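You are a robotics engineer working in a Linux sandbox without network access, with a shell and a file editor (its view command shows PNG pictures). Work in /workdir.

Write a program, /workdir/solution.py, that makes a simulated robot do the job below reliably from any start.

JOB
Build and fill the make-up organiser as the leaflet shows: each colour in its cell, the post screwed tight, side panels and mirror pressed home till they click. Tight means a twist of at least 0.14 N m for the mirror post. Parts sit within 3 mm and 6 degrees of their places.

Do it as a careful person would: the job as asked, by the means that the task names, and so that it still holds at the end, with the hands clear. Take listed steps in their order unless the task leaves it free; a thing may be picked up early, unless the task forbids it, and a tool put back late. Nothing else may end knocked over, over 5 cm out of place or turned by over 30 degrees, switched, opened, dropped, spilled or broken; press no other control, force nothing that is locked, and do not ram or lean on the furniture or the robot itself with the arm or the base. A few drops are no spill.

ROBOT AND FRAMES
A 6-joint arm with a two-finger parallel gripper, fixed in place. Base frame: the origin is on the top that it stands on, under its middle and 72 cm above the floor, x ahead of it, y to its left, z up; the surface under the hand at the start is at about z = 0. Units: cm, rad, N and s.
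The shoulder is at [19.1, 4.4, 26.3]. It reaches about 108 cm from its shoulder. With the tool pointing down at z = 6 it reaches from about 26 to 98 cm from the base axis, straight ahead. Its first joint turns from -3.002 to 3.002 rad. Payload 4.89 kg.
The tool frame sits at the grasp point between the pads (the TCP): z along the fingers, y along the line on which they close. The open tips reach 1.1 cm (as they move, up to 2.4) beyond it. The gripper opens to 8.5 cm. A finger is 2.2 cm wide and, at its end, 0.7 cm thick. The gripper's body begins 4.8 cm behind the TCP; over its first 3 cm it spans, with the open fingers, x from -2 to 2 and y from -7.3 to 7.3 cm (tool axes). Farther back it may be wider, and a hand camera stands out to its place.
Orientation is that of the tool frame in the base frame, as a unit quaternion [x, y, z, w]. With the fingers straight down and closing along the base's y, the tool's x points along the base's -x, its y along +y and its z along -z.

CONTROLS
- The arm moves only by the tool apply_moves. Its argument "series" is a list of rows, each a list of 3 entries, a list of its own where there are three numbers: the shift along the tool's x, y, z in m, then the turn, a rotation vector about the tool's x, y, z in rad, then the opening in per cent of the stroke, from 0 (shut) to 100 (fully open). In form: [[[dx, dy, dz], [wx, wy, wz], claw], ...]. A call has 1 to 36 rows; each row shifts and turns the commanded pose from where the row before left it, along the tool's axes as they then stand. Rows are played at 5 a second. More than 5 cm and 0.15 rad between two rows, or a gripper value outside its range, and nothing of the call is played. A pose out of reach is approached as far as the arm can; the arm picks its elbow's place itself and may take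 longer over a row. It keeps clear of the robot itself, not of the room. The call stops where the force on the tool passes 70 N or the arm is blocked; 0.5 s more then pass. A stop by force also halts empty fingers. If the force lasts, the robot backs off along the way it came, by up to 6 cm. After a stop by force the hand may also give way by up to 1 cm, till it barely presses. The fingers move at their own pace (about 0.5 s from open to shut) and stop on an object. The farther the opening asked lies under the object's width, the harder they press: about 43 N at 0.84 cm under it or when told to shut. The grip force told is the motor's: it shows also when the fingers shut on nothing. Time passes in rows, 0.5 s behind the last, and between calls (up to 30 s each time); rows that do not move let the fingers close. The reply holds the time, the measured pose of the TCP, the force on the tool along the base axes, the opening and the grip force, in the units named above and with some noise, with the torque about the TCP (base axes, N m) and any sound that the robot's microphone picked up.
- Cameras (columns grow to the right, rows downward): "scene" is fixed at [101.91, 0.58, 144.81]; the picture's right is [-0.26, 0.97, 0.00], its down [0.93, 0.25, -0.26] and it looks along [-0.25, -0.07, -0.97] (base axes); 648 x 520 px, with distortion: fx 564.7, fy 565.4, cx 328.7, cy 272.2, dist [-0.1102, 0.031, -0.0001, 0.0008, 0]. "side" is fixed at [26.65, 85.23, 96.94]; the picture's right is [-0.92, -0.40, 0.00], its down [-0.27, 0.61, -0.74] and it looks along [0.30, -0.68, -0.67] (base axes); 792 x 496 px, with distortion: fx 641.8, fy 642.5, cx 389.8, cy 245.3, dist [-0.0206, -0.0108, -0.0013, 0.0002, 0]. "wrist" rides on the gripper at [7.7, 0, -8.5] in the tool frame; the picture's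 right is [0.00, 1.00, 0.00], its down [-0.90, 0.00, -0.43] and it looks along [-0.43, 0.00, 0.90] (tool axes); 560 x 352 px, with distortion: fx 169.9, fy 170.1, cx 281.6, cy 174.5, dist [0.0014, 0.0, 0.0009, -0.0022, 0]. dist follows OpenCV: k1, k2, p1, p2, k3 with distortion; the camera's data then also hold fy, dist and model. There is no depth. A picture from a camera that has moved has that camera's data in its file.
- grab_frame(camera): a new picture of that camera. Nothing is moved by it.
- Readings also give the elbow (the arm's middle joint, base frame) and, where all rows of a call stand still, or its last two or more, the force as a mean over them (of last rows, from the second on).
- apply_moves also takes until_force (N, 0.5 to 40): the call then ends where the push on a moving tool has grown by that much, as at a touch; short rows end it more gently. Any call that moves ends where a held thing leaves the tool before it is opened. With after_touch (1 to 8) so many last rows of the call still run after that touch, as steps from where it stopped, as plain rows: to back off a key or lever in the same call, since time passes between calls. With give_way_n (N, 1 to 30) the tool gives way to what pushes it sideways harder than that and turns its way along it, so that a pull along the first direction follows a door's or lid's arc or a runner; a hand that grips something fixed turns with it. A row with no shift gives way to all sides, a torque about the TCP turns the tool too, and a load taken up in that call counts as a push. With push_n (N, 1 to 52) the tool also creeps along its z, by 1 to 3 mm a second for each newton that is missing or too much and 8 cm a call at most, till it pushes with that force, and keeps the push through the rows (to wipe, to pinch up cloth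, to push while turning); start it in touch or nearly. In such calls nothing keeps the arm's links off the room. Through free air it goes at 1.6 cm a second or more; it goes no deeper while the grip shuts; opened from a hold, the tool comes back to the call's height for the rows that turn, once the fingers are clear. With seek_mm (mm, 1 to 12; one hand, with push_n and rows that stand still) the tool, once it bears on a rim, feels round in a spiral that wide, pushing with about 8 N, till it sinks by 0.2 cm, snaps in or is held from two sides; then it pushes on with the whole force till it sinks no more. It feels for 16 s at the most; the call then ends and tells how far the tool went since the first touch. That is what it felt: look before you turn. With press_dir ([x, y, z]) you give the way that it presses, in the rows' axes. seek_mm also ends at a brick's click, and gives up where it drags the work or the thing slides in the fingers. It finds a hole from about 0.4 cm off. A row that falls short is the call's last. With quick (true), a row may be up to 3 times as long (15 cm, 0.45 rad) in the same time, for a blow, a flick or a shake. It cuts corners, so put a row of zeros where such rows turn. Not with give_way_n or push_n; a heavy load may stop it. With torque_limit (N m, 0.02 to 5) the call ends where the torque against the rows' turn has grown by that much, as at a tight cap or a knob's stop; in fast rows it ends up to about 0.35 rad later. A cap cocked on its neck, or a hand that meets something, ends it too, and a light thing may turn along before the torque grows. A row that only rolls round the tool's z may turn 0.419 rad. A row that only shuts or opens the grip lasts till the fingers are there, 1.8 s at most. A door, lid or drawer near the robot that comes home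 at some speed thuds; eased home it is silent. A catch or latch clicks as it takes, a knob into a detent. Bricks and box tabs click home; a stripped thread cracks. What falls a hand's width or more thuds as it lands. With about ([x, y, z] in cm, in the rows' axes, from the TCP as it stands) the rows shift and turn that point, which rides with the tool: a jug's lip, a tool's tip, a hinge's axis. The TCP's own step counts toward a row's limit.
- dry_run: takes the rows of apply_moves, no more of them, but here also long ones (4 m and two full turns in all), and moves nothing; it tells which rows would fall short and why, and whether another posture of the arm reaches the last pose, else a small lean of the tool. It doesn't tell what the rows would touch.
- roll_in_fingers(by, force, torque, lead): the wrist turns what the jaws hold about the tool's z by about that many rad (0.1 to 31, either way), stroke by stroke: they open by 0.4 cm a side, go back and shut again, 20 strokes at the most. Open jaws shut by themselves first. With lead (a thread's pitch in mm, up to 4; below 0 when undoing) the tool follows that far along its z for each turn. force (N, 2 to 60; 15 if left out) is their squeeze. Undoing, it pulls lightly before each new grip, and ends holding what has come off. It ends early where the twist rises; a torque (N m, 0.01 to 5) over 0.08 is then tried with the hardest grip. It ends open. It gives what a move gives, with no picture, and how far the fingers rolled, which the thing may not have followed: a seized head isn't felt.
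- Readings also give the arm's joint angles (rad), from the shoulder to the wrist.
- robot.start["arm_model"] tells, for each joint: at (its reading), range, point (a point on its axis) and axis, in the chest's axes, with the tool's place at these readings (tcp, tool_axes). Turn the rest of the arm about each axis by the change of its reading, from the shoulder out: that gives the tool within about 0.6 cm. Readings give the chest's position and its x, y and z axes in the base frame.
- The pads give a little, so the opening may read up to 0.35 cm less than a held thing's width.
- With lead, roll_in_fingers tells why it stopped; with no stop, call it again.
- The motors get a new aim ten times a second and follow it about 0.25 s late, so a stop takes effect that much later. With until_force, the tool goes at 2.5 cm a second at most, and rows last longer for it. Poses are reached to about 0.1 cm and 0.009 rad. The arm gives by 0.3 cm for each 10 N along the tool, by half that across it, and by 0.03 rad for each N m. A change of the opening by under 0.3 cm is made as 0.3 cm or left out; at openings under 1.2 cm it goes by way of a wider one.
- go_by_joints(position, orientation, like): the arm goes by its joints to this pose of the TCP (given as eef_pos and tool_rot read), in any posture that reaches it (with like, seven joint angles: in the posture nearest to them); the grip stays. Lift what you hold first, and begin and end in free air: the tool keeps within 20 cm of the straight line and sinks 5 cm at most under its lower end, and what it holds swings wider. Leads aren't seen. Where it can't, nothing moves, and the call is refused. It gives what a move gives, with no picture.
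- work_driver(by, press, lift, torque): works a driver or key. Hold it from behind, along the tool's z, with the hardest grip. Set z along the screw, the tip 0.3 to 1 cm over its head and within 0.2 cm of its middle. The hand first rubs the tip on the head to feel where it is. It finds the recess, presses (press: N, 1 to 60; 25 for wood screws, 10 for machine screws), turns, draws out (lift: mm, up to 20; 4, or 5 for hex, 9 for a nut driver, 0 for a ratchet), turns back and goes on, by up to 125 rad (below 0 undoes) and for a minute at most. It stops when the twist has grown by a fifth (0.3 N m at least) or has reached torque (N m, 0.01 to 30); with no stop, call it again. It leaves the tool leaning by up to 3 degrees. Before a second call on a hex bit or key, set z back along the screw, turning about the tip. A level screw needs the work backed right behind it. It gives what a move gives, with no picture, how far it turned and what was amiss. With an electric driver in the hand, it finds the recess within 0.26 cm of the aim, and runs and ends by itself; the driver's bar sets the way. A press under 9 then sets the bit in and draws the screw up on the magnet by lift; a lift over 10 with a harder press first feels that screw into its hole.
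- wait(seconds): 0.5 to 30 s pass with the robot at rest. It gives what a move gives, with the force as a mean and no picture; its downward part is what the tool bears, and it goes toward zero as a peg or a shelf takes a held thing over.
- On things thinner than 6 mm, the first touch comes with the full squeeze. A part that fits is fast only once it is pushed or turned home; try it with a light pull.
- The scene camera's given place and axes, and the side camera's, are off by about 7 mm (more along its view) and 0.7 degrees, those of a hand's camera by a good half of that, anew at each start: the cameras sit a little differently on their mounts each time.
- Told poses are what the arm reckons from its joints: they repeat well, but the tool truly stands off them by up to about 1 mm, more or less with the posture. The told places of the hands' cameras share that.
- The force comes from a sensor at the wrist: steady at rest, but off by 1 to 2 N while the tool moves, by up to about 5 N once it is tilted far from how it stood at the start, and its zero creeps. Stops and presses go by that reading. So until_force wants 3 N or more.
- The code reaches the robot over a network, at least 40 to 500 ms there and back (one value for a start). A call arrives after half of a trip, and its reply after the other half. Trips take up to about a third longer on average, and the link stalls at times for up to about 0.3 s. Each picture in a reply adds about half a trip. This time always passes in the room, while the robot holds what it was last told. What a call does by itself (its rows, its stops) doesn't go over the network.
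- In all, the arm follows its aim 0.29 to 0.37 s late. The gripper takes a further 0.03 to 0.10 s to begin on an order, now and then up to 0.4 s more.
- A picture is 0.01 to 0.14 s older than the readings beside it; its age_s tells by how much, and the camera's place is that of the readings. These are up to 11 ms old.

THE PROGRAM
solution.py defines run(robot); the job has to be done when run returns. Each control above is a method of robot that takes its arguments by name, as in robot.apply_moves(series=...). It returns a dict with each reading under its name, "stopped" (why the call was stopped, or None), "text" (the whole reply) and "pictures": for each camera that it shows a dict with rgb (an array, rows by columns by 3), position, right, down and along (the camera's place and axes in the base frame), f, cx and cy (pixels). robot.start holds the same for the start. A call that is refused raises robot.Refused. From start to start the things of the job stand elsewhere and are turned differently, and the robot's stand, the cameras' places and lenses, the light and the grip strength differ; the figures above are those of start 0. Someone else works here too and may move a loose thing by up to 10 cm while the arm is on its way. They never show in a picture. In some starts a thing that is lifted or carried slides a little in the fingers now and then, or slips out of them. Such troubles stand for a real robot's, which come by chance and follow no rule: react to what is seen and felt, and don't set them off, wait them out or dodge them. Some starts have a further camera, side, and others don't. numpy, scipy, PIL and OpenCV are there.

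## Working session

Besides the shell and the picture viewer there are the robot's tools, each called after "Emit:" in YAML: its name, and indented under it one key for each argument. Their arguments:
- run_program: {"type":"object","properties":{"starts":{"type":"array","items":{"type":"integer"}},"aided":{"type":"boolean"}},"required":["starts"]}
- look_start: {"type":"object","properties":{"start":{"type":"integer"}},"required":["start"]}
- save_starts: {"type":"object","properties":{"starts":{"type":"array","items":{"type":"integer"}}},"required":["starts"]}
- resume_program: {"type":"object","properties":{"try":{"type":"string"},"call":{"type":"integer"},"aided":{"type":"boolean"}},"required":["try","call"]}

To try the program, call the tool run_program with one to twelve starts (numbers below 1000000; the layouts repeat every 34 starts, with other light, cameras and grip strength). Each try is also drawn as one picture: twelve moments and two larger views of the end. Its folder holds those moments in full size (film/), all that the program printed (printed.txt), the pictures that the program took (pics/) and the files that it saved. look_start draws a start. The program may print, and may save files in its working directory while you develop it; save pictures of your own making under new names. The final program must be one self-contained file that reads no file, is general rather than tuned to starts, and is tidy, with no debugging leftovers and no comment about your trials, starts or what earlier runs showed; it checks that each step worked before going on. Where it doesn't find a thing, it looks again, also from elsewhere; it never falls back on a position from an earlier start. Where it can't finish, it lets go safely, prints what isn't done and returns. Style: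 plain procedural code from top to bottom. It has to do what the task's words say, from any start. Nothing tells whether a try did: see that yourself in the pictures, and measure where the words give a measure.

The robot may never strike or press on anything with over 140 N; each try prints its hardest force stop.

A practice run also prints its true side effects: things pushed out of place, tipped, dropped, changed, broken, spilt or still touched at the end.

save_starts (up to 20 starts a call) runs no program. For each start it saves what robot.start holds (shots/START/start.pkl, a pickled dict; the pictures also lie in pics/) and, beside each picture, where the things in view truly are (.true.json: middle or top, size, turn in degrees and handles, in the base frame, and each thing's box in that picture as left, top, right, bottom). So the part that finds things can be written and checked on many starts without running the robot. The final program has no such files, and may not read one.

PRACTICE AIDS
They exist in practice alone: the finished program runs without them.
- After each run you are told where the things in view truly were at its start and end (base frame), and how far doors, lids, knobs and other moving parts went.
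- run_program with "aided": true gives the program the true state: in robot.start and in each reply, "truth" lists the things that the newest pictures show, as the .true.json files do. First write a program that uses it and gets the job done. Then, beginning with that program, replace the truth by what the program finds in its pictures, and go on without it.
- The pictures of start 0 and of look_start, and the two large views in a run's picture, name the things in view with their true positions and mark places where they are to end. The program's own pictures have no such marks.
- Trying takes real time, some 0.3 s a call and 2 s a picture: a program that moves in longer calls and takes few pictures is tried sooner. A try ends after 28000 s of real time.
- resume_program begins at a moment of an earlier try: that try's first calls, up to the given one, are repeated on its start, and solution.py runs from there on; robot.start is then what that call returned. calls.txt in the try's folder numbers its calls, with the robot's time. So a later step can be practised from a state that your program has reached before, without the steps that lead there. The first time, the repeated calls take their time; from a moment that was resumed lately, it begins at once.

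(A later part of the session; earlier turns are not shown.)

```bash
cd /workdir/dev; cat src/80_handle.py; cat log.py trace.py ev.py replay.py fake.py
```

```text
# ---------------------------------------------------------------------------------------------
# Taking, fitting and leaving a part

LEEWAYS = {None: 0.3, 'slide': 0.3, 'click': 0.55, 'screw': 1.3}      # how far short of home a part stops till it is fastened
NUDGES = [radius * np.array([np.cos(angle), np.sin(angle), 0])
          for radius, turns in ((0, [0]), (0.13, [0, 3, 1.5, 4.5]), (0, [0]), (0.17, [0.75, 3.75, 2.25, 5.25]),
                                (0, [0]), (0.27, [0, 3, 1.5, 4.5]))
          for angle in np.multiply(turns, np.pi / 3)]


def take(job, part, choice):
    """Looks at the part from behind the chosen grip, and takes it."""
    behind, beside = lookouts(job, choice.pose @ choice.grip.pose)
    job.opening, part.pose = STROKE, choice.pose
    travel(job, beside)
    views = [look(job)]
    move(job, behind)
    views.append(look(job))
    centre = place_of(part.pose, part.middle)
    find(job, views, part, centre, 6, [part.pose])
    if part.merit < SURE or agreement(job, views[1:], part, part.pose, standing(job, part))[0] < 0.25:
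        raise Setback('it does not show where it was')
    review(job, views, centre, 20)
    if np.any(misplacement(part, part.pose, choice.pose) > (1.5, 0.3)):
        return False
    choice = plan(job, part)
    goal = choice.pose @ choice.grip.pose
    job.grip, job.opening = choice.grip, min(choice.grip.width + TAKING, STROKE)
    if norm(twist(inv(behind) @ goal)[3:]) > 0.35:
        travel(job, goal @ frame(-7 * Z))
    move(job, goal @ frame(-5 * Z), 1.5)
    if feel(job, goal, 6) > 0.25:
        job.grip.cost += 0.3
        move(job, job.aim @ frame(-6 * Z), 1)
        raise Setback('the fingers met something on their way')
    miss = twist(inv(job.tool) @ goal)
    set_fingers(job, 0)
    if abs(job.width - job.grip.width) > 0.45:
        job.grip.cost += 0.3
        withdraw(job, max(job.width, job.grip.width) + TAKING, 6)
        raise Setback('the fingers did not close on it as they should')
    job.held, job.hold = part, frame(miss[:3] * (1, 0, 1), miss[3:] * Y) @ inv(job.grip.pose)
    job.taken_at, job.clicked = choice.pose, False
    return choice


def withdraw(job, opening, far):
    """Opens the fingers and draws them back."""
    if job.held:
        follow(job, [job.tool])
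        job.held.pose, job.held = job.tool @ job.hold, None
    set_fingers(job, opening)
    move(job, job.aim @ frame(-far * Z), 1.2)


def set_down(job, goal):
    """Lowers the held part to the goal till it stands, and leaves it there."""
    travel(job, raised(goal @ inv(job.hold), 2.5))
    feel(job, raised(goal @ inv(job.hold), -0.8), 4, 0.2)
    withdraw(job, job.grip.width + LEAVING, 7)


def put_aside(job):
    """Sets the held part down at a spare place, or else where it was taken."""
    part = job.held
    goals = np.concatenate([spare_poses(job, part, rest) for rest in part.stages])
    cost, goal = easiest_put(job, part, inv(job.hold), job.grip.width, goals, 2 * Z) if len(goals) else (np.inf, None)
    set_down(job, goal if cost < np.inf else job.taken_at)


def insert(job, part, goal):
    """Feels the held part into its place, shifting it a little whenever it meets the rim."""
    seat, tries = inv(job.base.pose) @ goal, 0
    back = -part.way * (part.entry + 0.5)
    across = np.eye(3) if part.way[2] else np.array([X, 0.5 * Z, Y]).T

    def tool_at(shift):
        return job.base.pose @ frame(shift) @ seat @ inv(job.hold)

    travel(job, tool_at(back - part.way + Z))
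    for tries, nudge in enumerate(NUDGES):
        if not nudge.any():
            move(job, tool_at(back - part.way + Z), 1)
            view = look(job)
            if not follow_base(job, [view]) and not follow_base(job, views_of(job, job.base.pose[:3, 3], 30)):
                raise Setback('the base does not show clearly')
            follow_hold(job, view, 0.1 if tries else 0.3)
        nudge = across @ nudge
        travel(job, tool_at(nudge + back)) if norm((job.aim - tool_at(back))[:3, 3]) > 3 else move(job, tool_at(nudge + back), 1)
        if feel(job, tool_at(nudge + 0.15 * part.way), 9 if part.way[2] else 4, 0.25) < LEEWAYS[part.fastening] + 0.15:
            return
        move(job, tool_at(nudge + back), 0.5)
    raise Setback('it does not go in')


def press_home(job):
    """Presses the held part down, harder step by step, till it clicks."""
    start = job.aim
    for depth in np.arange(0.3, 2.5, 0.25):
        if job.clicked or job.reply['contact_force'][2] > 50:
            break
        follow(job, [raised(start, -depth)] * 2)
    if not job.clicked:
        withdraw(job, job.grip.width + LEAVING, 7)
        raise Setback('it did not click')


def screw_tight(job, part):
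    """Screws the held post down till it is tight."""
    part.pose, job.held = job.base.pose @ part.home, None
    for _ in range(5):
        read(job, job.robot.roll_in_fingers(by=20, force=20, torque=0.2, lead=1))
        job.aim, job.opening = job.tool, job.width
        if 'rose to the torque' in str(job.reply['stopped']):
            return
    withdraw(job, job.grip.width + LEAVING, 7)
    raise Setback('it does not get tight')


def push_shut(job, drawer):
    """Pushes the drawer home by its knob, with the edges of the shut fingers."""
    pushes = frame((0, -5.7, 1.4)) @ spin([QUARTER, -QUARTER])[:, None] @ DOWN @ frame(turn=np.outer([0, 0.2, -0.2], Y))
    pushes = (job.base.pose @ drawer.home @ pushes @ frame(-tip_length(0) * Z)).reshape(-1, 4, 4)
    out = -job.base.pose[:3, 1]
    far = np.clip((drawer.pose - job.base.pose @ drawer.home)[:3, 3] @ out, 0, 4) + 0.8
    cost, best = easiest(job, pushes, [(out * shift, 0, 0, obstacles(job, drawer)) for shift in (0, far)])
    if cost == np.inf:
        raise Setback('there is no room to push it shut')
    job.opening = 0
    travel(job, frame(out * far + 3 * Z) @ pushes[best])
    feel(job, frame(out * far) @ pushes[best], 5)
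    feel(job, frame(-0.1 * out) @ pushes[best], 4, 0.2)
    move(job, frame(out) @ job.aim, 0.5)
    drawer.pose = job.base.pose @ drawer.home
    move(job, raised(job.aim, 1), 1)


def check(job, part):
    """Looks whether the part that the fingers have just left is at home."""
    behind, beside = lookouts(job, job.aim)
    move(job, behind, 1.5)
    set_fingers(job, STROKE)
    views = [look(job)]
    move(job, beside)
    views.append(look(job))
    follow_base(job, views)
    find(job, views, part, part.pose[:3, 3], 6, [job.base.pose @ part.home])
    if part.merit < FOUND or not at_home(job, part):
        raise Setback('it does not sit in its place')
    part.done = True


# ---------------------------------------------------------------------------------------------
# The job

def entered(job, part):
    """Whether the part stands in its place, if not yet pressed or screwed down."""
    homes = raised(job.base.pose @ part.home, np.arange(0, LEEWAYS[part.fastening], 0.1))
    return any(np.all(misplacement(part, part.pose, home) < (0.35, 0.11)) for home in homes)


def advance(job, part):
    """Brings the part one step on: to a better rest, or home."""
    if part.merit < SURE:
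        locate(job, part)
    off, angle = misplacement(part, part.pose, job.base.pose @ part.home)
    if part.fastening == 'slide' and off < 3.5 and angle < 0.1:
        push_shut(job, part)
        return check(job, part)
    if part.fastening is None and at_home(job, part):
        part.done = True
        return
    choice = take(job, part, plan(job, part))
    if not choice:
        return
    if not (choice.final and entered(job, part)):
        move(job, raised(job.aim, 2.5), 0.6)
        if not choice.final:
            return set_down(job, choice.goal)
        insert(job, part, choice.goal)
    if part.fastening == 'click':
        press_home(job)
    if part.fastening == 'screw':
        screw_tight(job, part)
    part.done = part.fastening in ('click', 'screw')
    withdraw(job, job.grip.width + LEAVING, 0)
    if part.fastening == 'slide':
        withdraw(job, job.opening, 5)
        push_shut(job, part)
    check(job, part)


def install(job, part):
    """Gets the part home, starting afresh after each setback."""
    for _ in range(10):
        try:
            if job.held:
                put_aside(job)
            advance(job, part)
        except Setback as trouble:
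            print(f'{part.name}: {trouble}; looking again')
            part.merit = 0
        if part.done:
            return


def run(robot):
    job = new_job(robot)
    try:
        calibrate(job)
        survey(job)
        for _ in range(3):
            for part in job.parts:
                if not part.done:
                    install(job, part)
            views = views_of(job, place_of(job.base.pose, FLOOR * Z), 27)
            follow_base(job, views)
            review(job, views, job.base.pose[:3, 3], 25)
            if all(part.done for part in job.parts):
                break
    except (Setback, robot.Refused) as trouble:
        print(f'Cannot go on: {trouble}')
    undone = [part.name for part in job.parts if not part.done]
    print('Not done: ' + ', '.join(undone) if undone else 'The organiser is built and filled.')
import pickle as _pickle, time as _time


class _Logged:
    def __init__(self, robot):
        self._robot, self.start, self.Refused, self.log = robot, robot.start, robot.Refused, []

    def __getattr__(self, name):
        def call(**kw):
            r = getattr(self._robot, name)(**kw)
            self.log.append((name, kw, {k: v for k, v in r.items() if k != 'truth'}))
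            return r
        return call

    def save(self):
        _pickle.dump((self.start, self.log), open('log.pkl', 'wb'))


# ---- development trace
np.set_printoptions(suppress=True, linewidth=200, precision=2)
_LINES, _STATES = [], []


def _note(job, *a):
    _LINES.append('%4d %5.0f ' % (len(job.robot.log), job.reply['time']) + ' '.join(str(x) for x in a))


def _wrap(name, after):
    inner = globals()[name]

    def outer(job, *a, **k):
        before = dict(base=job.base.pose, hold=getattr(job, 'hold', None), t=_time.time(),
                      pose=[getattr(x, 'pose', None) for x in a if hasattr(x, 'shapes')])
        try:
            out = inner(job, *a, **k)
        except Setback as e:
            if not hasattr(e, 'told'):
                e.told = True
                _note(job, '!!', name, e)
            raise
        after(job, out, before, *a, **k)
        return out
    globals()[name] = outer


def _found(job, out, b, views, thing, *a):
    old = b['pose'][0]
    _note(job, ' find', thing.name, '%.2f' % thing.merit, '' if old is None or not out else misplacement(thing, thing.pose, old),
          '' if thing.pose is None or job.base.pose is None else place_of(inv(job.base.pose) @ thing.pose), '' if thing.pose is None else 'up %.2f' % thing.pose[2, 2], '%.0fs' % (_time.time() - b['t']))
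    _STATES.append((len(job.robot.log), thing.name, {t.name: t.pose for t in job.things}, dict(job.balances), {k: v.copy() for k, v in job.mounts.items()}, job.held and job.held.name, getattr(job, 'hold', None)))


_lean = lambda T: round(np.degrees(np.arccos(np.clip(-T[2, 2], -1, 1))))
_wrap('find', _found)
_wrap('feel', lambda job, out, b, goal, force, *a: _note(job, ' feel', force, 'short %.2f' % out, 'miss', (job.tool - job.aim)[:3, 3], 'F', job.reply['contact_force'], job.reply.get('heard') or ''))
_wrap('plan', lambda job, c, b, part: _note(job, ' plan %.2f' % c.cost, 'final' if c.final else 'STAGE', _lean(c.pose @ c.grip.pose), _lean(c.goal @ c.grip.pose), place_of(c.grip.pose, tip_length(c.grip.width) * Z)))
_wrap('take', lambda job, out, b, *a: _note(job, ' took', bool(out), job.width, job.reply['finger_force']))
_wrap('follow_base', lambda job, out, b, *a: _note(job, ' base', out, twist(inv(b['base']) @ job.base.pose)[[0, 1, 5]] * (1, 1, 10)))
_wrap('follow_hold', lambda job, out, b, view, least: _note(job, ' hold', (lambda r: '%s %.2f' % (twist(inv(job.tool) @ r[0] @ inv(b['hold']))[[0, 2, 4]], r[1]))(fit([view], job.held, job.tool @ b['hold'], [0.5, 0.002, 0.5, 0.001, 0.15, 0.001], (0.6, 0.4, 0.2, 0.15), pivot=job.tool)), 'TAKEN' if job.hold is not b['hold'] else ''))
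_wrap('press_home', lambda job, out, b: _note(job, ' pressed', [r['contact_force'][2] for n, k, r in job.robot.log[-6:] if 'contact_force' in r]))
_wrap('screw_tight', lambda job, out, b, part: _note(job, ' screwed', place_of(inv(job.base.pose) @ job.tool @ job.hold), job.reply['text'].split('\n')[-3:]))
_wrap('advance', lambda job, out, b, part: _note(job, '==', part.name, 'done' if part.done else 'on'))
for _name in ('locate', 'insert', 'check', 'set_down', 'push_shut', 'travel'):
    _wrap(_name, lambda *a, **k: 0)
_run = run


def run(robot):
    robot = _Logged(robot)
    try:
        _run(robot)
    finally:
        open('trace.txt', 'w').write('\n'.join(_LINES) + '\n')
        _pickle.dump(_STATES, open('states.pkl', 'wb'))
        robot.save()
        print('calls', len(robot.log), 'cpu', round(_time.process_time()))
from dbg import *
import core
class Run:
    def __init__(s,run,n):
        d=glob.glob('/workdir/runs/%03d_start%d'%(run,n))[0]; s.n=n
        s.start,s.log=pickle.load(open(d+'/log.pkl','rb')); s.states=pickle.load(open(d+'/states.pkl','rb'))
        s.job=new_job(Record(start=s.start)); s.T={t.name:t for t in s.job.things}
    def at(s,call,name=None,count=2):
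        st=[x for x in s.states if x[0]<=call and (name is None or x[1]==name or x[0]<call)][-1]
        job=s.job
        for k,p in st[2].items(): s.T[k].pose=p
        job.balances,job.mounts=dict(st[3]),st[4]; job.held=None
        idx=[i for i in range(call) if s.log[i][0]=='grab_frame'][-count:]; V=[]
        for i in idx:
            read(job,[r for _,_,r in s.log[:i] if 'eef_pos' in r][-1] if i else s.start); c=s.log[i][1]['camera']; V.append(new_view(job,c,s.log[i][2]['pictures'][c]))
        job.aim=job.tool
        return job,V
def explain(job,V,p,q,s=3,size=400):
    o=standing(job,p); ims=[]
    for v in V:
        b=unclaimed(v,o,place_of(q,p.middle),p.radius,[(p,q)])
        pts,px,nm=seen_edges(v,p,q,o); im=cv2.resize(np.clip(v.soft*1.15,0,255).astype(np.uint8),None,fx=s,fy=s,interpolation=cv2.INTER_CUBIC)
        if len(px):
            off,w=find_steps(v,px,nm,2); free=in_sight(b,apply(q,pts),[])
            for a,f,o_,w_ in zip((px+.5)*s-.5,free,off,w): cv2.circle(im,tuple(np.round(a).astype(int)),1,(0,80,255) if not f else (0,255,0) if abs(o_)<.75 and w_>.5 else (255,255,0) if abs(o_)<.75 and w_>.1 else (255,0,0),-1)
        c=np.clip((project(v,place_of(q,p.middle))*s).astype(int)-size//2,0,[im.shape[1]-size,im.shape[0]-size]); im=im[c[1]:c[1]+size,c[0]:c[0]+size]
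        ims.append(label(im,'sh %.2f ag %.2f m %.2f'%(fit([b],p,q,np.full(6,1e-4),[0],o)[1],agreement(job,[v],p,q,o)[0],merit(job,V,p,q,o))))
    return ims
if __name__=='__main__':
    R=Run(*map(int,sys.argv[1].split(':'))); ims=[]
    for a in sys.argv[2:]:
        call,name=a.split(':'); name=[k for k in R.T if k.replace(' ','').startswith(name)][0]
        job,V=R.at(int(call),name); ims+=explain(job,V,R.T[name],R.T[name].pose)
    save('/tmp/a.png',grid(ims,4))
from dbg import *
import core
class Replay:
    """gives back the logged replies in order; moves are ignored"""
    def __init__(s,run,n):
        s.start,s.log=pickle.load(open(glob.glob('/workdir/runs/%03d_start%d'%(run,n))[0]+'/log.pkl','rb')); s.i=0
    def grab_frame(s,camera):
        while s.log[s.i][0]!='grab_frame':
            read(s.job,s.log[s.i][2]); s.job.aim=s.job.tool; s.i+=1
        assert s.log[s.i][1]['camera']==camera
        s.i+=1; return s.log[s.i-1][2]
def surveyed(run,n):
    r=Replay(run,n); job=new_job(r); r.job=job
    old=core.travel,core.vantage; core.travel=lambda *a:0; core.vantage=lambda *a:0
    calibrate(job); survey(job); core.travel,core.vantage=old; return job
NAMES={'long divider':'long divider','short divider':'short divider','side panel':'side panel','top panel':'top panel','drawer':'little drawer','bottle':'nail varnish bottle','brush cup':'brush cup','ring dish':'ring dish'}
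def report(job,n):
    tr=truth(n%34); out=[]
    for t in job.things[3:]:
        nm=[v for k,v in NAMES.items() if t.name.endswith(k)]; e=''
        if t.pose is None: e='LOST'
        elif nm:
            c=[x for x in tr if x['name']==nm[0]]
            if c:
                x=min(c,key=lambda x:norm(x['centre']-place_of(t.pose,t.middle))); d=norm(x['centre']-place_of(t.pose,t.middle)); dt=np.degrees(np.arccos(np.clip(t.pose[2,2],-1,1)))-x['tilt']
                if d>.35 or abs(dt)>5: e='!%.1f/%.0f'%(d,dt)
        elif t.name in('left board','right board','mirror'):
            a=heading_of(inv(job.base.pose)@t.pose)
            if abs(a)>.15 or t.pose[2,2]<.99: e='!yaw%.1f'%a
        out.append('%s %d%s'%(''.join(w[:3] for w in t.name.replace(' bottle','').split()[:2]),100*t.merit,e))
    print(n,' '.join(out))
if __name__=='__main__':
    ims=[]
    for a in sys.argv[1:]:
        run,n=map(int,a.split(':')); t=time.time(); job=surveyed(run,n); print(round(time.time()-t),end='s '); report(job,n)
        if len(ims)<8: ims+=[draw(v,standing(job),1.6,others=standing(job),block=False)[:400] for k in(-1,1) for v in job.surveyed[k] if v.camera=='wrist']
    save('/tmp/a.png',grid(ims,2))
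# a kinematic stand-in, to catch slips of the pen before a real try
import sys; sys.path[:0]=['/workdir']
import solution as S, numpy as np, camlib
from scipy.spatial.transform import Rotation
class Fake:
    Refused=ValueError
    def __init__(s,n):
        s.start=camlib.start(n); s.T=S.frame(s.start['eef_pos'],Rotation.from_quat(s.start['tool_rot']).as_rotvec()); s.w=8.5; s.arm=S.arm_model(s.start); s.rows=0
    def r(s):
        d=dict(s.start); q,ok=S.solve_joints(s.arm,s.T[None]); d.update({'eef_pos':s.T[:3,3],'tool_rot':Rotation.from_matrix(s.T[:3,:3]).as_quat(),'grip_width':s.w,'joint angles':np.insert(q[0],2,0),'text':'','stopped':None}); d.pop('arm_model'); return d
    def apply_moves(s,series,**k):
        for a,b,c in series:
            assert np.linalg.norm(a)<=.05 and np.linalg.norm(b)<=.15 and 0<=c<=100,(a,b,c)
            s.T=s.T@S.frame(np.array(a)*100,b); s.w=c*.085; s.rows+=1
        print(len(series),S.twist(s.T).round(1)); return s.r()
    def grab_frame(s,camera):
        p=dict(s.start['pictures'][camera]); return {'pictures':{camera:p}}
    def roll_in_fingers(s,**k): return s.r()
if __name__=='__main__': S.run(Fake(int(sys.argv[1])))
```

```bash
cd /workdir; ls runs runs/011_start9 runs/011_start12; du -sh runs; df -h . | tail -1; cat dev/dbg.py dev/build.py dev/sub.py; wc runs/011_start9/trace.txt; sed -n 1,140p runs/011_start9/trace.txt
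```

```text
runs:
002_start1
004_start9
005_start9
006_start9
007_start9
008_start9
009_start9
010_start0
010_start12
010_start22
010_start33
011_start12
011_start9

runs/011_start12:
calls.txt
film
film.png
pics
printed.txt
solution.py

runs/011_start9:
calls.txt
film
film.png
log.pkl
pics
printed.txt
solution.py
states.pkl
trace.txt
1.4G	runs
/dev/vda        252G  3.2G   79G   4% /
import sys,pickle,time; sys.path[:0]=['/workdir','/workdir/dev']
from core import *
import camlib
from camlib import save,grid,start,truth
np.set_printoptions(suppress=True,linewidth=200,precision=3)
def draw(v,items,s=2,gain=1.2,crop=None,block=True,others=[]):
    im=np.clip(v.soft*gain,0,255).astype(np.uint8)
    if block:
        m=(v.blocked[:im.shape[0],:im.shape[1]]<500).astype(np.uint8); e=m-cv2.erode(m,np.ones((3,3),np.uint8)); im[e>0]=(255,0,255)
    im=cv2.resize(im,None,fx=s,fy=s,interpolation=cv2.INTER_CUBIC)
    for t,p in items:
        for q in (seen_edges(v,t,p,others)[1]+.5)*s-.5: cv2.circle(im,(int(round(q[0])),int(round(q[1]))),1 if s>2 else 0,(0,255,255),-1)
    if crop:
        t,p=items[0]; c=(project(v,place_of(p,t.middle))*s).astype(int)
        im=cv2.copyMakeBorder(im,crop,crop,crop,crop,0); c=np.clip(c,0,[im.shape[1]-2*crop,im.shape[0]-2*crop]); im=im[c[1]+crop//2:c[1]+crop//2+crop,c[0]+crop//2:c[0]+crop//2+crop]
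    return im
import glob
def load(run,s=None):
    d=glob.glob('/workdir/runs/%03d_start%s'%(run,'*' if s is None else s))[0]
    st,log=pickle.load(open(d+'/log.pkl','rb'))
    job=Record(arm=arm_model(st),mounts=dict(wrist=np.eye(4),scene=np.eye(4)),things=[],held=None,clicked=False,unseen=[]); read(job,st); V={}
    for i,(n,kw,r) in enumerate(log,1):
        if 'eef_pos' in r: read(job,r)
        elif n=='grab_frame': V[i]=new_view(job,kw['camera'],r['pictures'][kw['camera']])
    return job,V,log
def zoomv(v,x0,y0,w,h,s,gain=1.2): return cv2.resize(np.clip(v.soft[y0:y0+h,x0:x0+w]*gain,0,255).astype(np.uint8),None,fx=s,fy=s,interpolation=cv2.INTER_CUBIC)
def label(im,t): im=im.copy(); cv2.putText(im,str(t),(4,16),0,.55,(255,255,255),1); return im
import sys,glob
core=''.join(open(f).read() for f in sorted(glob.glob('/workdir/dev/src/*.py')))
open('/workdir/dev/core.py','w').write(core)
open('/workdir/solution.py','w').write(core+''.join('\n\n'+open(f).read() for f in sys.argv[1:]))
def sub(f,a,b):
    f='/workdir/dev/src/'+[x for x in __import__('os').listdir('/workdir/dev/src') if x.startswith(str(f))][0]
    s=open(f).read(); assert s.count(a)==1,(f,s.count(a),a); open(f,'w').write(s.replace(a,b))
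def cut(f,a,b,new):
    f='/workdir/dev/src/'+[x for x in __import__('os').listdir('/workdir/dev/src') if x.startswith(str(f))][0]
    s=open(f).read(); i=s.index(a); j=s.index(b,i) if b else len(s); open(f,'w').write(s[:i]+new+s[j:])
  510  6276 31372 runs/011_start9/trace.txt
   1     0  find base 0.71  [-0.  0.  0.] up 1.00 1s
  10    22  find base 0.30 [1.35 0.  ] [-0.  0.  0.] up 1.00 2s
  20    39  find left board 0.29  [-30.1   -1.87   0.01] up 1.00 1s
  20    39  find left board 0.48 [0.   3.14] [-30.1   -1.87   0.01] up 1.00 1s
  20    39  find long divider 0.76  [-29.79   8.64   0.86] up 1.00 0s
  20    39  find left short divider 0.39  [-21.5    0.87   0.87] up 1.00 2s
  20    39  find right short divider 0.46  [-38.54   1.32   0.87] up 1.00 2s
  20    39  find red bottle 0.48  [-30.4  -12.37   0.88] up 1.00 2s
  20    39  find pink bottle 0.31  [-33.07   1.2    0.87] up 1.00 2s
  20    39  find orange bottle 0.57  [-22.5  -13.5    0.88] up 1.00 2s
  20    39  find blue bottle 0.45  [-26.98   1.04   0.87] up 1.00 2s
  20    39  find teal bottle 0.52  [-40.68 -12.     0.88] up 1.00 2s
  20    39  find yellow bottle 0.49  [-24.54  -7.62   0.88] up 1.00 2s
  20    39  find right board 0.35  [30.58 -2.46 -0.02] up 1.00 1s
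  20    39  find left side panel 0.54  [21.54 -2.44  0.85] up 1.00 2s
  20    39  find right side panel 0.55  [26.54 -2.45  0.85] up 1.00 0s
  20    39  find top panel 0.59  [ 24.46 -13.32   1.64] up 1.00 3s
  20    39  find drawer 0.48  [ 39.74 -12.81   0.84] up 1.00 4s
  20    39  find brush cup 0.81  [39.55  0.1   0.84] up 1.00 2s
  20    39  find ring dish 0.49  [32.26 -2.43  0.84] up 1.00 2s
  20    39  find mirror post 0.61  [22.05  7.58  0.85] up 1.00 3s
  20    39  find mirror 0.50  [35.56  7.54  0.84] up 1.00 4s
  20    39  plan 0.18 final 0 0 [0.  0.  1.4]
  24    75  find long divider 0.64 [0.03 0.  ] [-29.83   8.63   0.86] up 1.00 0s
  24    75  plan 0.14 final 0 0 [0.  0.  1.4]
  26    80  feel 6 short 0.00 miss [-0.02 -0.09  0.15] F [-0.2, 0.3, 0.6] 
  27    82  took True 0.4 28.6
  28    83 !! advance it slipped out of the fingers
  32    90  find long divider 0.30 [1.56 0.  ] [-29.77   8.69   1.79] up 1.00 1s
  32    90  plan 0.04 final 0 0 [0.  0.  1.4]
  36    96  find long divider 0.40 [0.83 0.1 ] [-29.81   8.93   0.97] up 0.99 1s
  36    96  plan 0.26 final 6 0 [0.  0.  1.4]
  38   104  feel 6 short 0.00 miss [ 0.04 -0.04  0.07] F [-1.0, -0.1, 0.2] 
  39   105  took True 0.4 29.2
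  43   111  base True [ 0.01 -0.01 -0.  ]
  43   111  hold [-0.06  0.2   0.  ] 0.35 
  45   116  feel 9 short 0.00 miss [ 0.06 -0.    0.2 ] F [-2.3, 0.7, 4.1] 
  53   124  base True [ 0.03  0.   -0.  ]
  53   124  find long divider 0.39 [0.14 0.  ] [-8.1  -1.86  1.4 ] up 1.00 1s
  53   124 == long divider done
  53   124  plan 0.18 final 0 0 [1.9 0.  1.4]
  57   131  find left short divider 0.26 [0.36 0.01] [-21.5    1.22   0.86] up 1.00 1s
  57   131 !! take it does not show where it was
  61   138  find left short divider 0.46 [0.05 0.01] [-21.51   1.17   0.86] up 1.00 1s
  61   138  plan 0.19 final 0 0 [1.9 0.  1.4]
  65   145  find left short divider 0.37 [0.03 0.  ] [-21.54   1.17   0.86] up 1.00 1s
  65   145  plan 0.14 final 0 0 [1.9 0.  1.4]
  67   152  feel 6 short 0.00 miss [-0.04 -0.02  0.14] F [-0.2, 0.5, -0.2] 
  68   153  took True 0.4 28.9
  73   159  base True [-0.02 -0.01  0.01]
  73   159  hold [-0.05 -0.04  0.02] 0.36 
  75   164  feel 9 short 0.00 miss [0.05 0.06 0.1 ] F [-1.1, 0.5, 2.7] 
  83   172  base True [0.01 0.   0.  ]
  83   172  find left short divider 0.47 [0.04 0.01] [-10.    -1.98   1.39] up 1.00 1s
  83   172 == left short divider done
  83   172  plan 0.14 final 0 0 [1.9 0.  1.4]
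  87   178  find right short divider 0.39 [0.43 0.01] [-38.49   1.79   0.89] up 1.00 1s
  87   178  plan 0.15 final 0 0 [1.9 0.  1.4]
  89   185  feel 6 short 0.00 miss [0.01 0.   0.06] F [-0.8, -0.2, 0.3] 
  90   186  took True 0.4 28.9
  95   194  base True [-0.02 -0.01 -0.  ]
  95   194  hold [0.09 0.05 0.09] 0.40 TAKEN
  97   198  feel 9 short 2.08 miss [ 0.04 -0.02 -0.  ] F [-0.3, -0.2, 0.8] 
 100   204  feel 9 short 2.07 miss [ 0.02 -0.06 -0.  ] F [0.1, 0.4, 1.2] 
 103   209  feel 9 short 2.08 miss [-0.07 -0.02 -0.  ] F [-0.8, 0.6, 0.9] 
 106   214  feel 9 short 2.11 miss [-0.01 -0.08 -0.  ] F [-0.9, 0.5, 0.7] 
 109   220  feel 9 short 2.04 miss [-0.05 -0.09 -0.  ] F [-0.4, 0.1, 1.1] 
 112   223  base True [-0.01 -0.   -0.  ]
 112   223  hold [ 0.07  0.05 -0.24] 0.43 TAKEN
 114   228  feel 9 short 1.39 miss [-0.13 -0.17 -0.  ] F [0.1, -0.1, 0.4] 
 118   235  feel 9 short 1.31 miss [ 0.08 -0.06 -0.  ] F [0.4, 0.2, 0.0] 
 121   242  feel 9 short 1.27 miss [-0.04 -0.02 -0.  ] F [-0.7, 0.5, 0.8] 
 124   247  feel 9 short 2.25 miss [-0.01 -0.03 -0.  ] F [-0.1, 1.2, -0.2] 
 128   254  feel 9 short 1.27 miss [0.06 0.02 0.  ] F [0.0, 0.4, 0.9] 
 131   257  base True [ 0.03 -0.02 -0.01]
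 131   257  hold [ 0.58 -0.22 -0.01] 0.42 TAKEN
 133   262  feel 9 short 1.28 miss [0.14 0.12 0.  ] F [1.5, 2.6, 0.7] 
 136   268  feel 9 short 2.75 miss [-0.09  0.01  0.  ] F [-0.3, 0.0, 0.8] 
 139   272  feel 9 short 2.76 miss [-0.02 -0.07 -0.  ] F [0.0, 0.3, 0.5] 
 142   277  feel 9 short 2.70 miss [0.01 0.   0.  ] F [0.3, 0.5, 1.4] 
 145   282  feel 9 short 1.27 miss [-0.08 -0.12 -0.  ] F [-0.1, -0.3, 1.2] 
 146   284 !! insert it does not go in
 148   290  feel 4 short 1.20 miss [-0.09 -0.04  0.  ] F [-0.6, 0.1, 1.5] 
 155   300  find right short divider 0.46 [0.67 0.  ] [ -8.96 -13.17  -0.  ] up 1.00 1s
 155   300  plan 0.04 final 0 0 [1.9 0.  1.4]
 159   306  find right short divider 0.38 [0.01 0.  ] [ -8.96 -13.18  -0.  ] up 1.00 1s
 159   306  plan 0.00 final 0 0 [1.9 0.  1.4]
 161   313  feel 6 short 0.00 miss [-0.09 -0.06  0.1 ] F [0.0, 0.3, 0.7] 
 162   314  took True 0.4 28.7
 167   320  base True [ 0.    0.12 -0.03]
 167   320  hold [-0.12  0.14 -0.03] 0.59 
 169   326  feel 9 short 0.00 miss [-0.01 -0.01  0.14] F [-1.5, 0.5, 2.8] 
 177   334  base True [-0.01 -0.03  0.01]
 177   334  find right short divider 0.36 [0.04 0.01] [-6.19 -1.89  1.4 ] up 1.00 1s
 177   334 == right short divider done
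 177   334  plan 0.00 final 0 0 [0.  0.  3.4]
 182   340  find left side panel 0.58 [0.04 0.  ] [21.49 -2.41  0.83] up 1.00 0s
 182   340  plan 0.00 final 0 0 [0.  0.  3.4]
 184   346  feel 6 short 0.00 miss [0.06 0.02 0.09] F [-0.4, 0.0, -0.1] 
 185   348  took True 0.61 31.8
 189   353  base True [ 0.01  0.03 -0.  ]
 189   353  hold [-0.03  0.13 -0.02] 0.52 
 191   357  feel 9 short 0.70 miss [0.05 0.03 0.  ] F [-0.9, -0.2, 0.5] 
 196   362  pressed [0.5, -0.2, 1.6, 7.6, 12.6, 18.1]
 204   370  base True [ 0.01 -0.03 -0.  ]
 204   370  find left side panel 0.79 [0.04 0.  ] [ 0.21 -2.58  0.6 ] up 1.00 0s
 204   370 == left side panel done
 204   370  plan 0.01 final 0 0 [0.  0.  3.4]
 208   375  find right side panel 0.46 [0.03 0.  ] [26.5  -2.44  0.82] up 1.00 1s
 208   375  plan 0.00 final 0 0 [0.  0.  3.4]
 210   382  feel 6 short 0.00 miss [-0.01 -0.03  0.06] F [0.5, -0.3, -0.3] 
 211   383  took True 0.61 31.4
 216   389  base True [-0.03  0.04 -0.  ]
 216   389  hold [ 0.47 -0.33 -0.09] 0.40 TAKEN
 219   393  feel 9 short 1.44 miss [0.17 0.14 0.  ] F [1.9, 4.2, -0.3] snap
 222   397  feel 9 short 1.44 miss [0.06 0.01 0.  ] F [0.6, 0.1, 1.2] 
 226   402  feel 9 short 1.42 miss [-0.    0.07  0.  ] F [-1.2, 4.6, 1.6] 
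 230   406  feel 9 short 1.44 miss [ 0.03 -0.07 -0.  ] F [1.8, 3.1, 0.1] 
 234   411  feel 9 short 1.42 miss [-0.01 -0.06 -0.  ] F [-2.2, -3.0, 1.0] 
 237   413  find base 0.19 [0.54 0.01] [-0.  0.  0.] up 1.00 1s
 237   413  base True [0.13 0.63 0.15]
 237   413  hold [ 0.17 -0.24 -0.04] 0.32 TAKEN
 240   418  feel 9 short 1.68 miss [0.09 0.11 0.  ] F [-1.6, 1.1, -5.1] 
 245   424  feel 9 short 1.67 miss [0.11 0.04 0.  ] F [-0.6, -0.5, -4.7] 
 250   429  feel 9 short 1.64 miss [-0.18  0.07  0.  ] F [0.3, -0.6, -4.8] 
 255   434  feel 9 short 1.63 miss [0.   0.17 0.  ] F [0.1, 0.1, -4.5] 
 260   440  feel 9 short 1.64 miss [-0.   -0.09 -0.  ] F [1.0, -2.2, -4.6] 
 265   444  find base 0.21 [0.61 0.02] [-0.  0.  0.] up 1.00 1s
 265   444  base True [0.26 0.65 0.21]
 265   444  hold [-0.39  0.34 -0.16] 0.31 TAKEN
 268   449  feel 9 short 1.08 miss [-0.08  0.03  0.  ] F [-1.0, 2.4, -5.4] 
 271   453  feel 9 short 1.11 miss [-0.09  0.01 -0.  ] F [0.3, -0.4, -5.5] 
 274   457  feel 9 short 1.10 miss [-0.06  0.03  0.  ] F [-0.4, 0.2, -5.3] 
 278   462  feel 9 short 1.11 miss [0.02 0.06 0.  ] F [1.6, 1.5, -4.3] 
 281   466  feel 9 short 1.13 miss [-0.06  0.06  0.  ] F [0.0, 1.1, -6.0] 
 282   467 !! insert it does not go in
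 284   473  feel 4 short 1.83 miss [-0.03 -0.06  0.  ] F [0.5, 0.8, 1.8] 
 291   482  find right side panel 0.14  [ -9.87 -15.     1.03] up 1.00 1s
 291   482  find long divider 0.13  [-8.11 -1.86  1.4 ] up 1.00 1s
 291   482  find right short divider 0.17 [1.11 0.12] [-5.96 -3.11  1.56] up 0.99 1s
```

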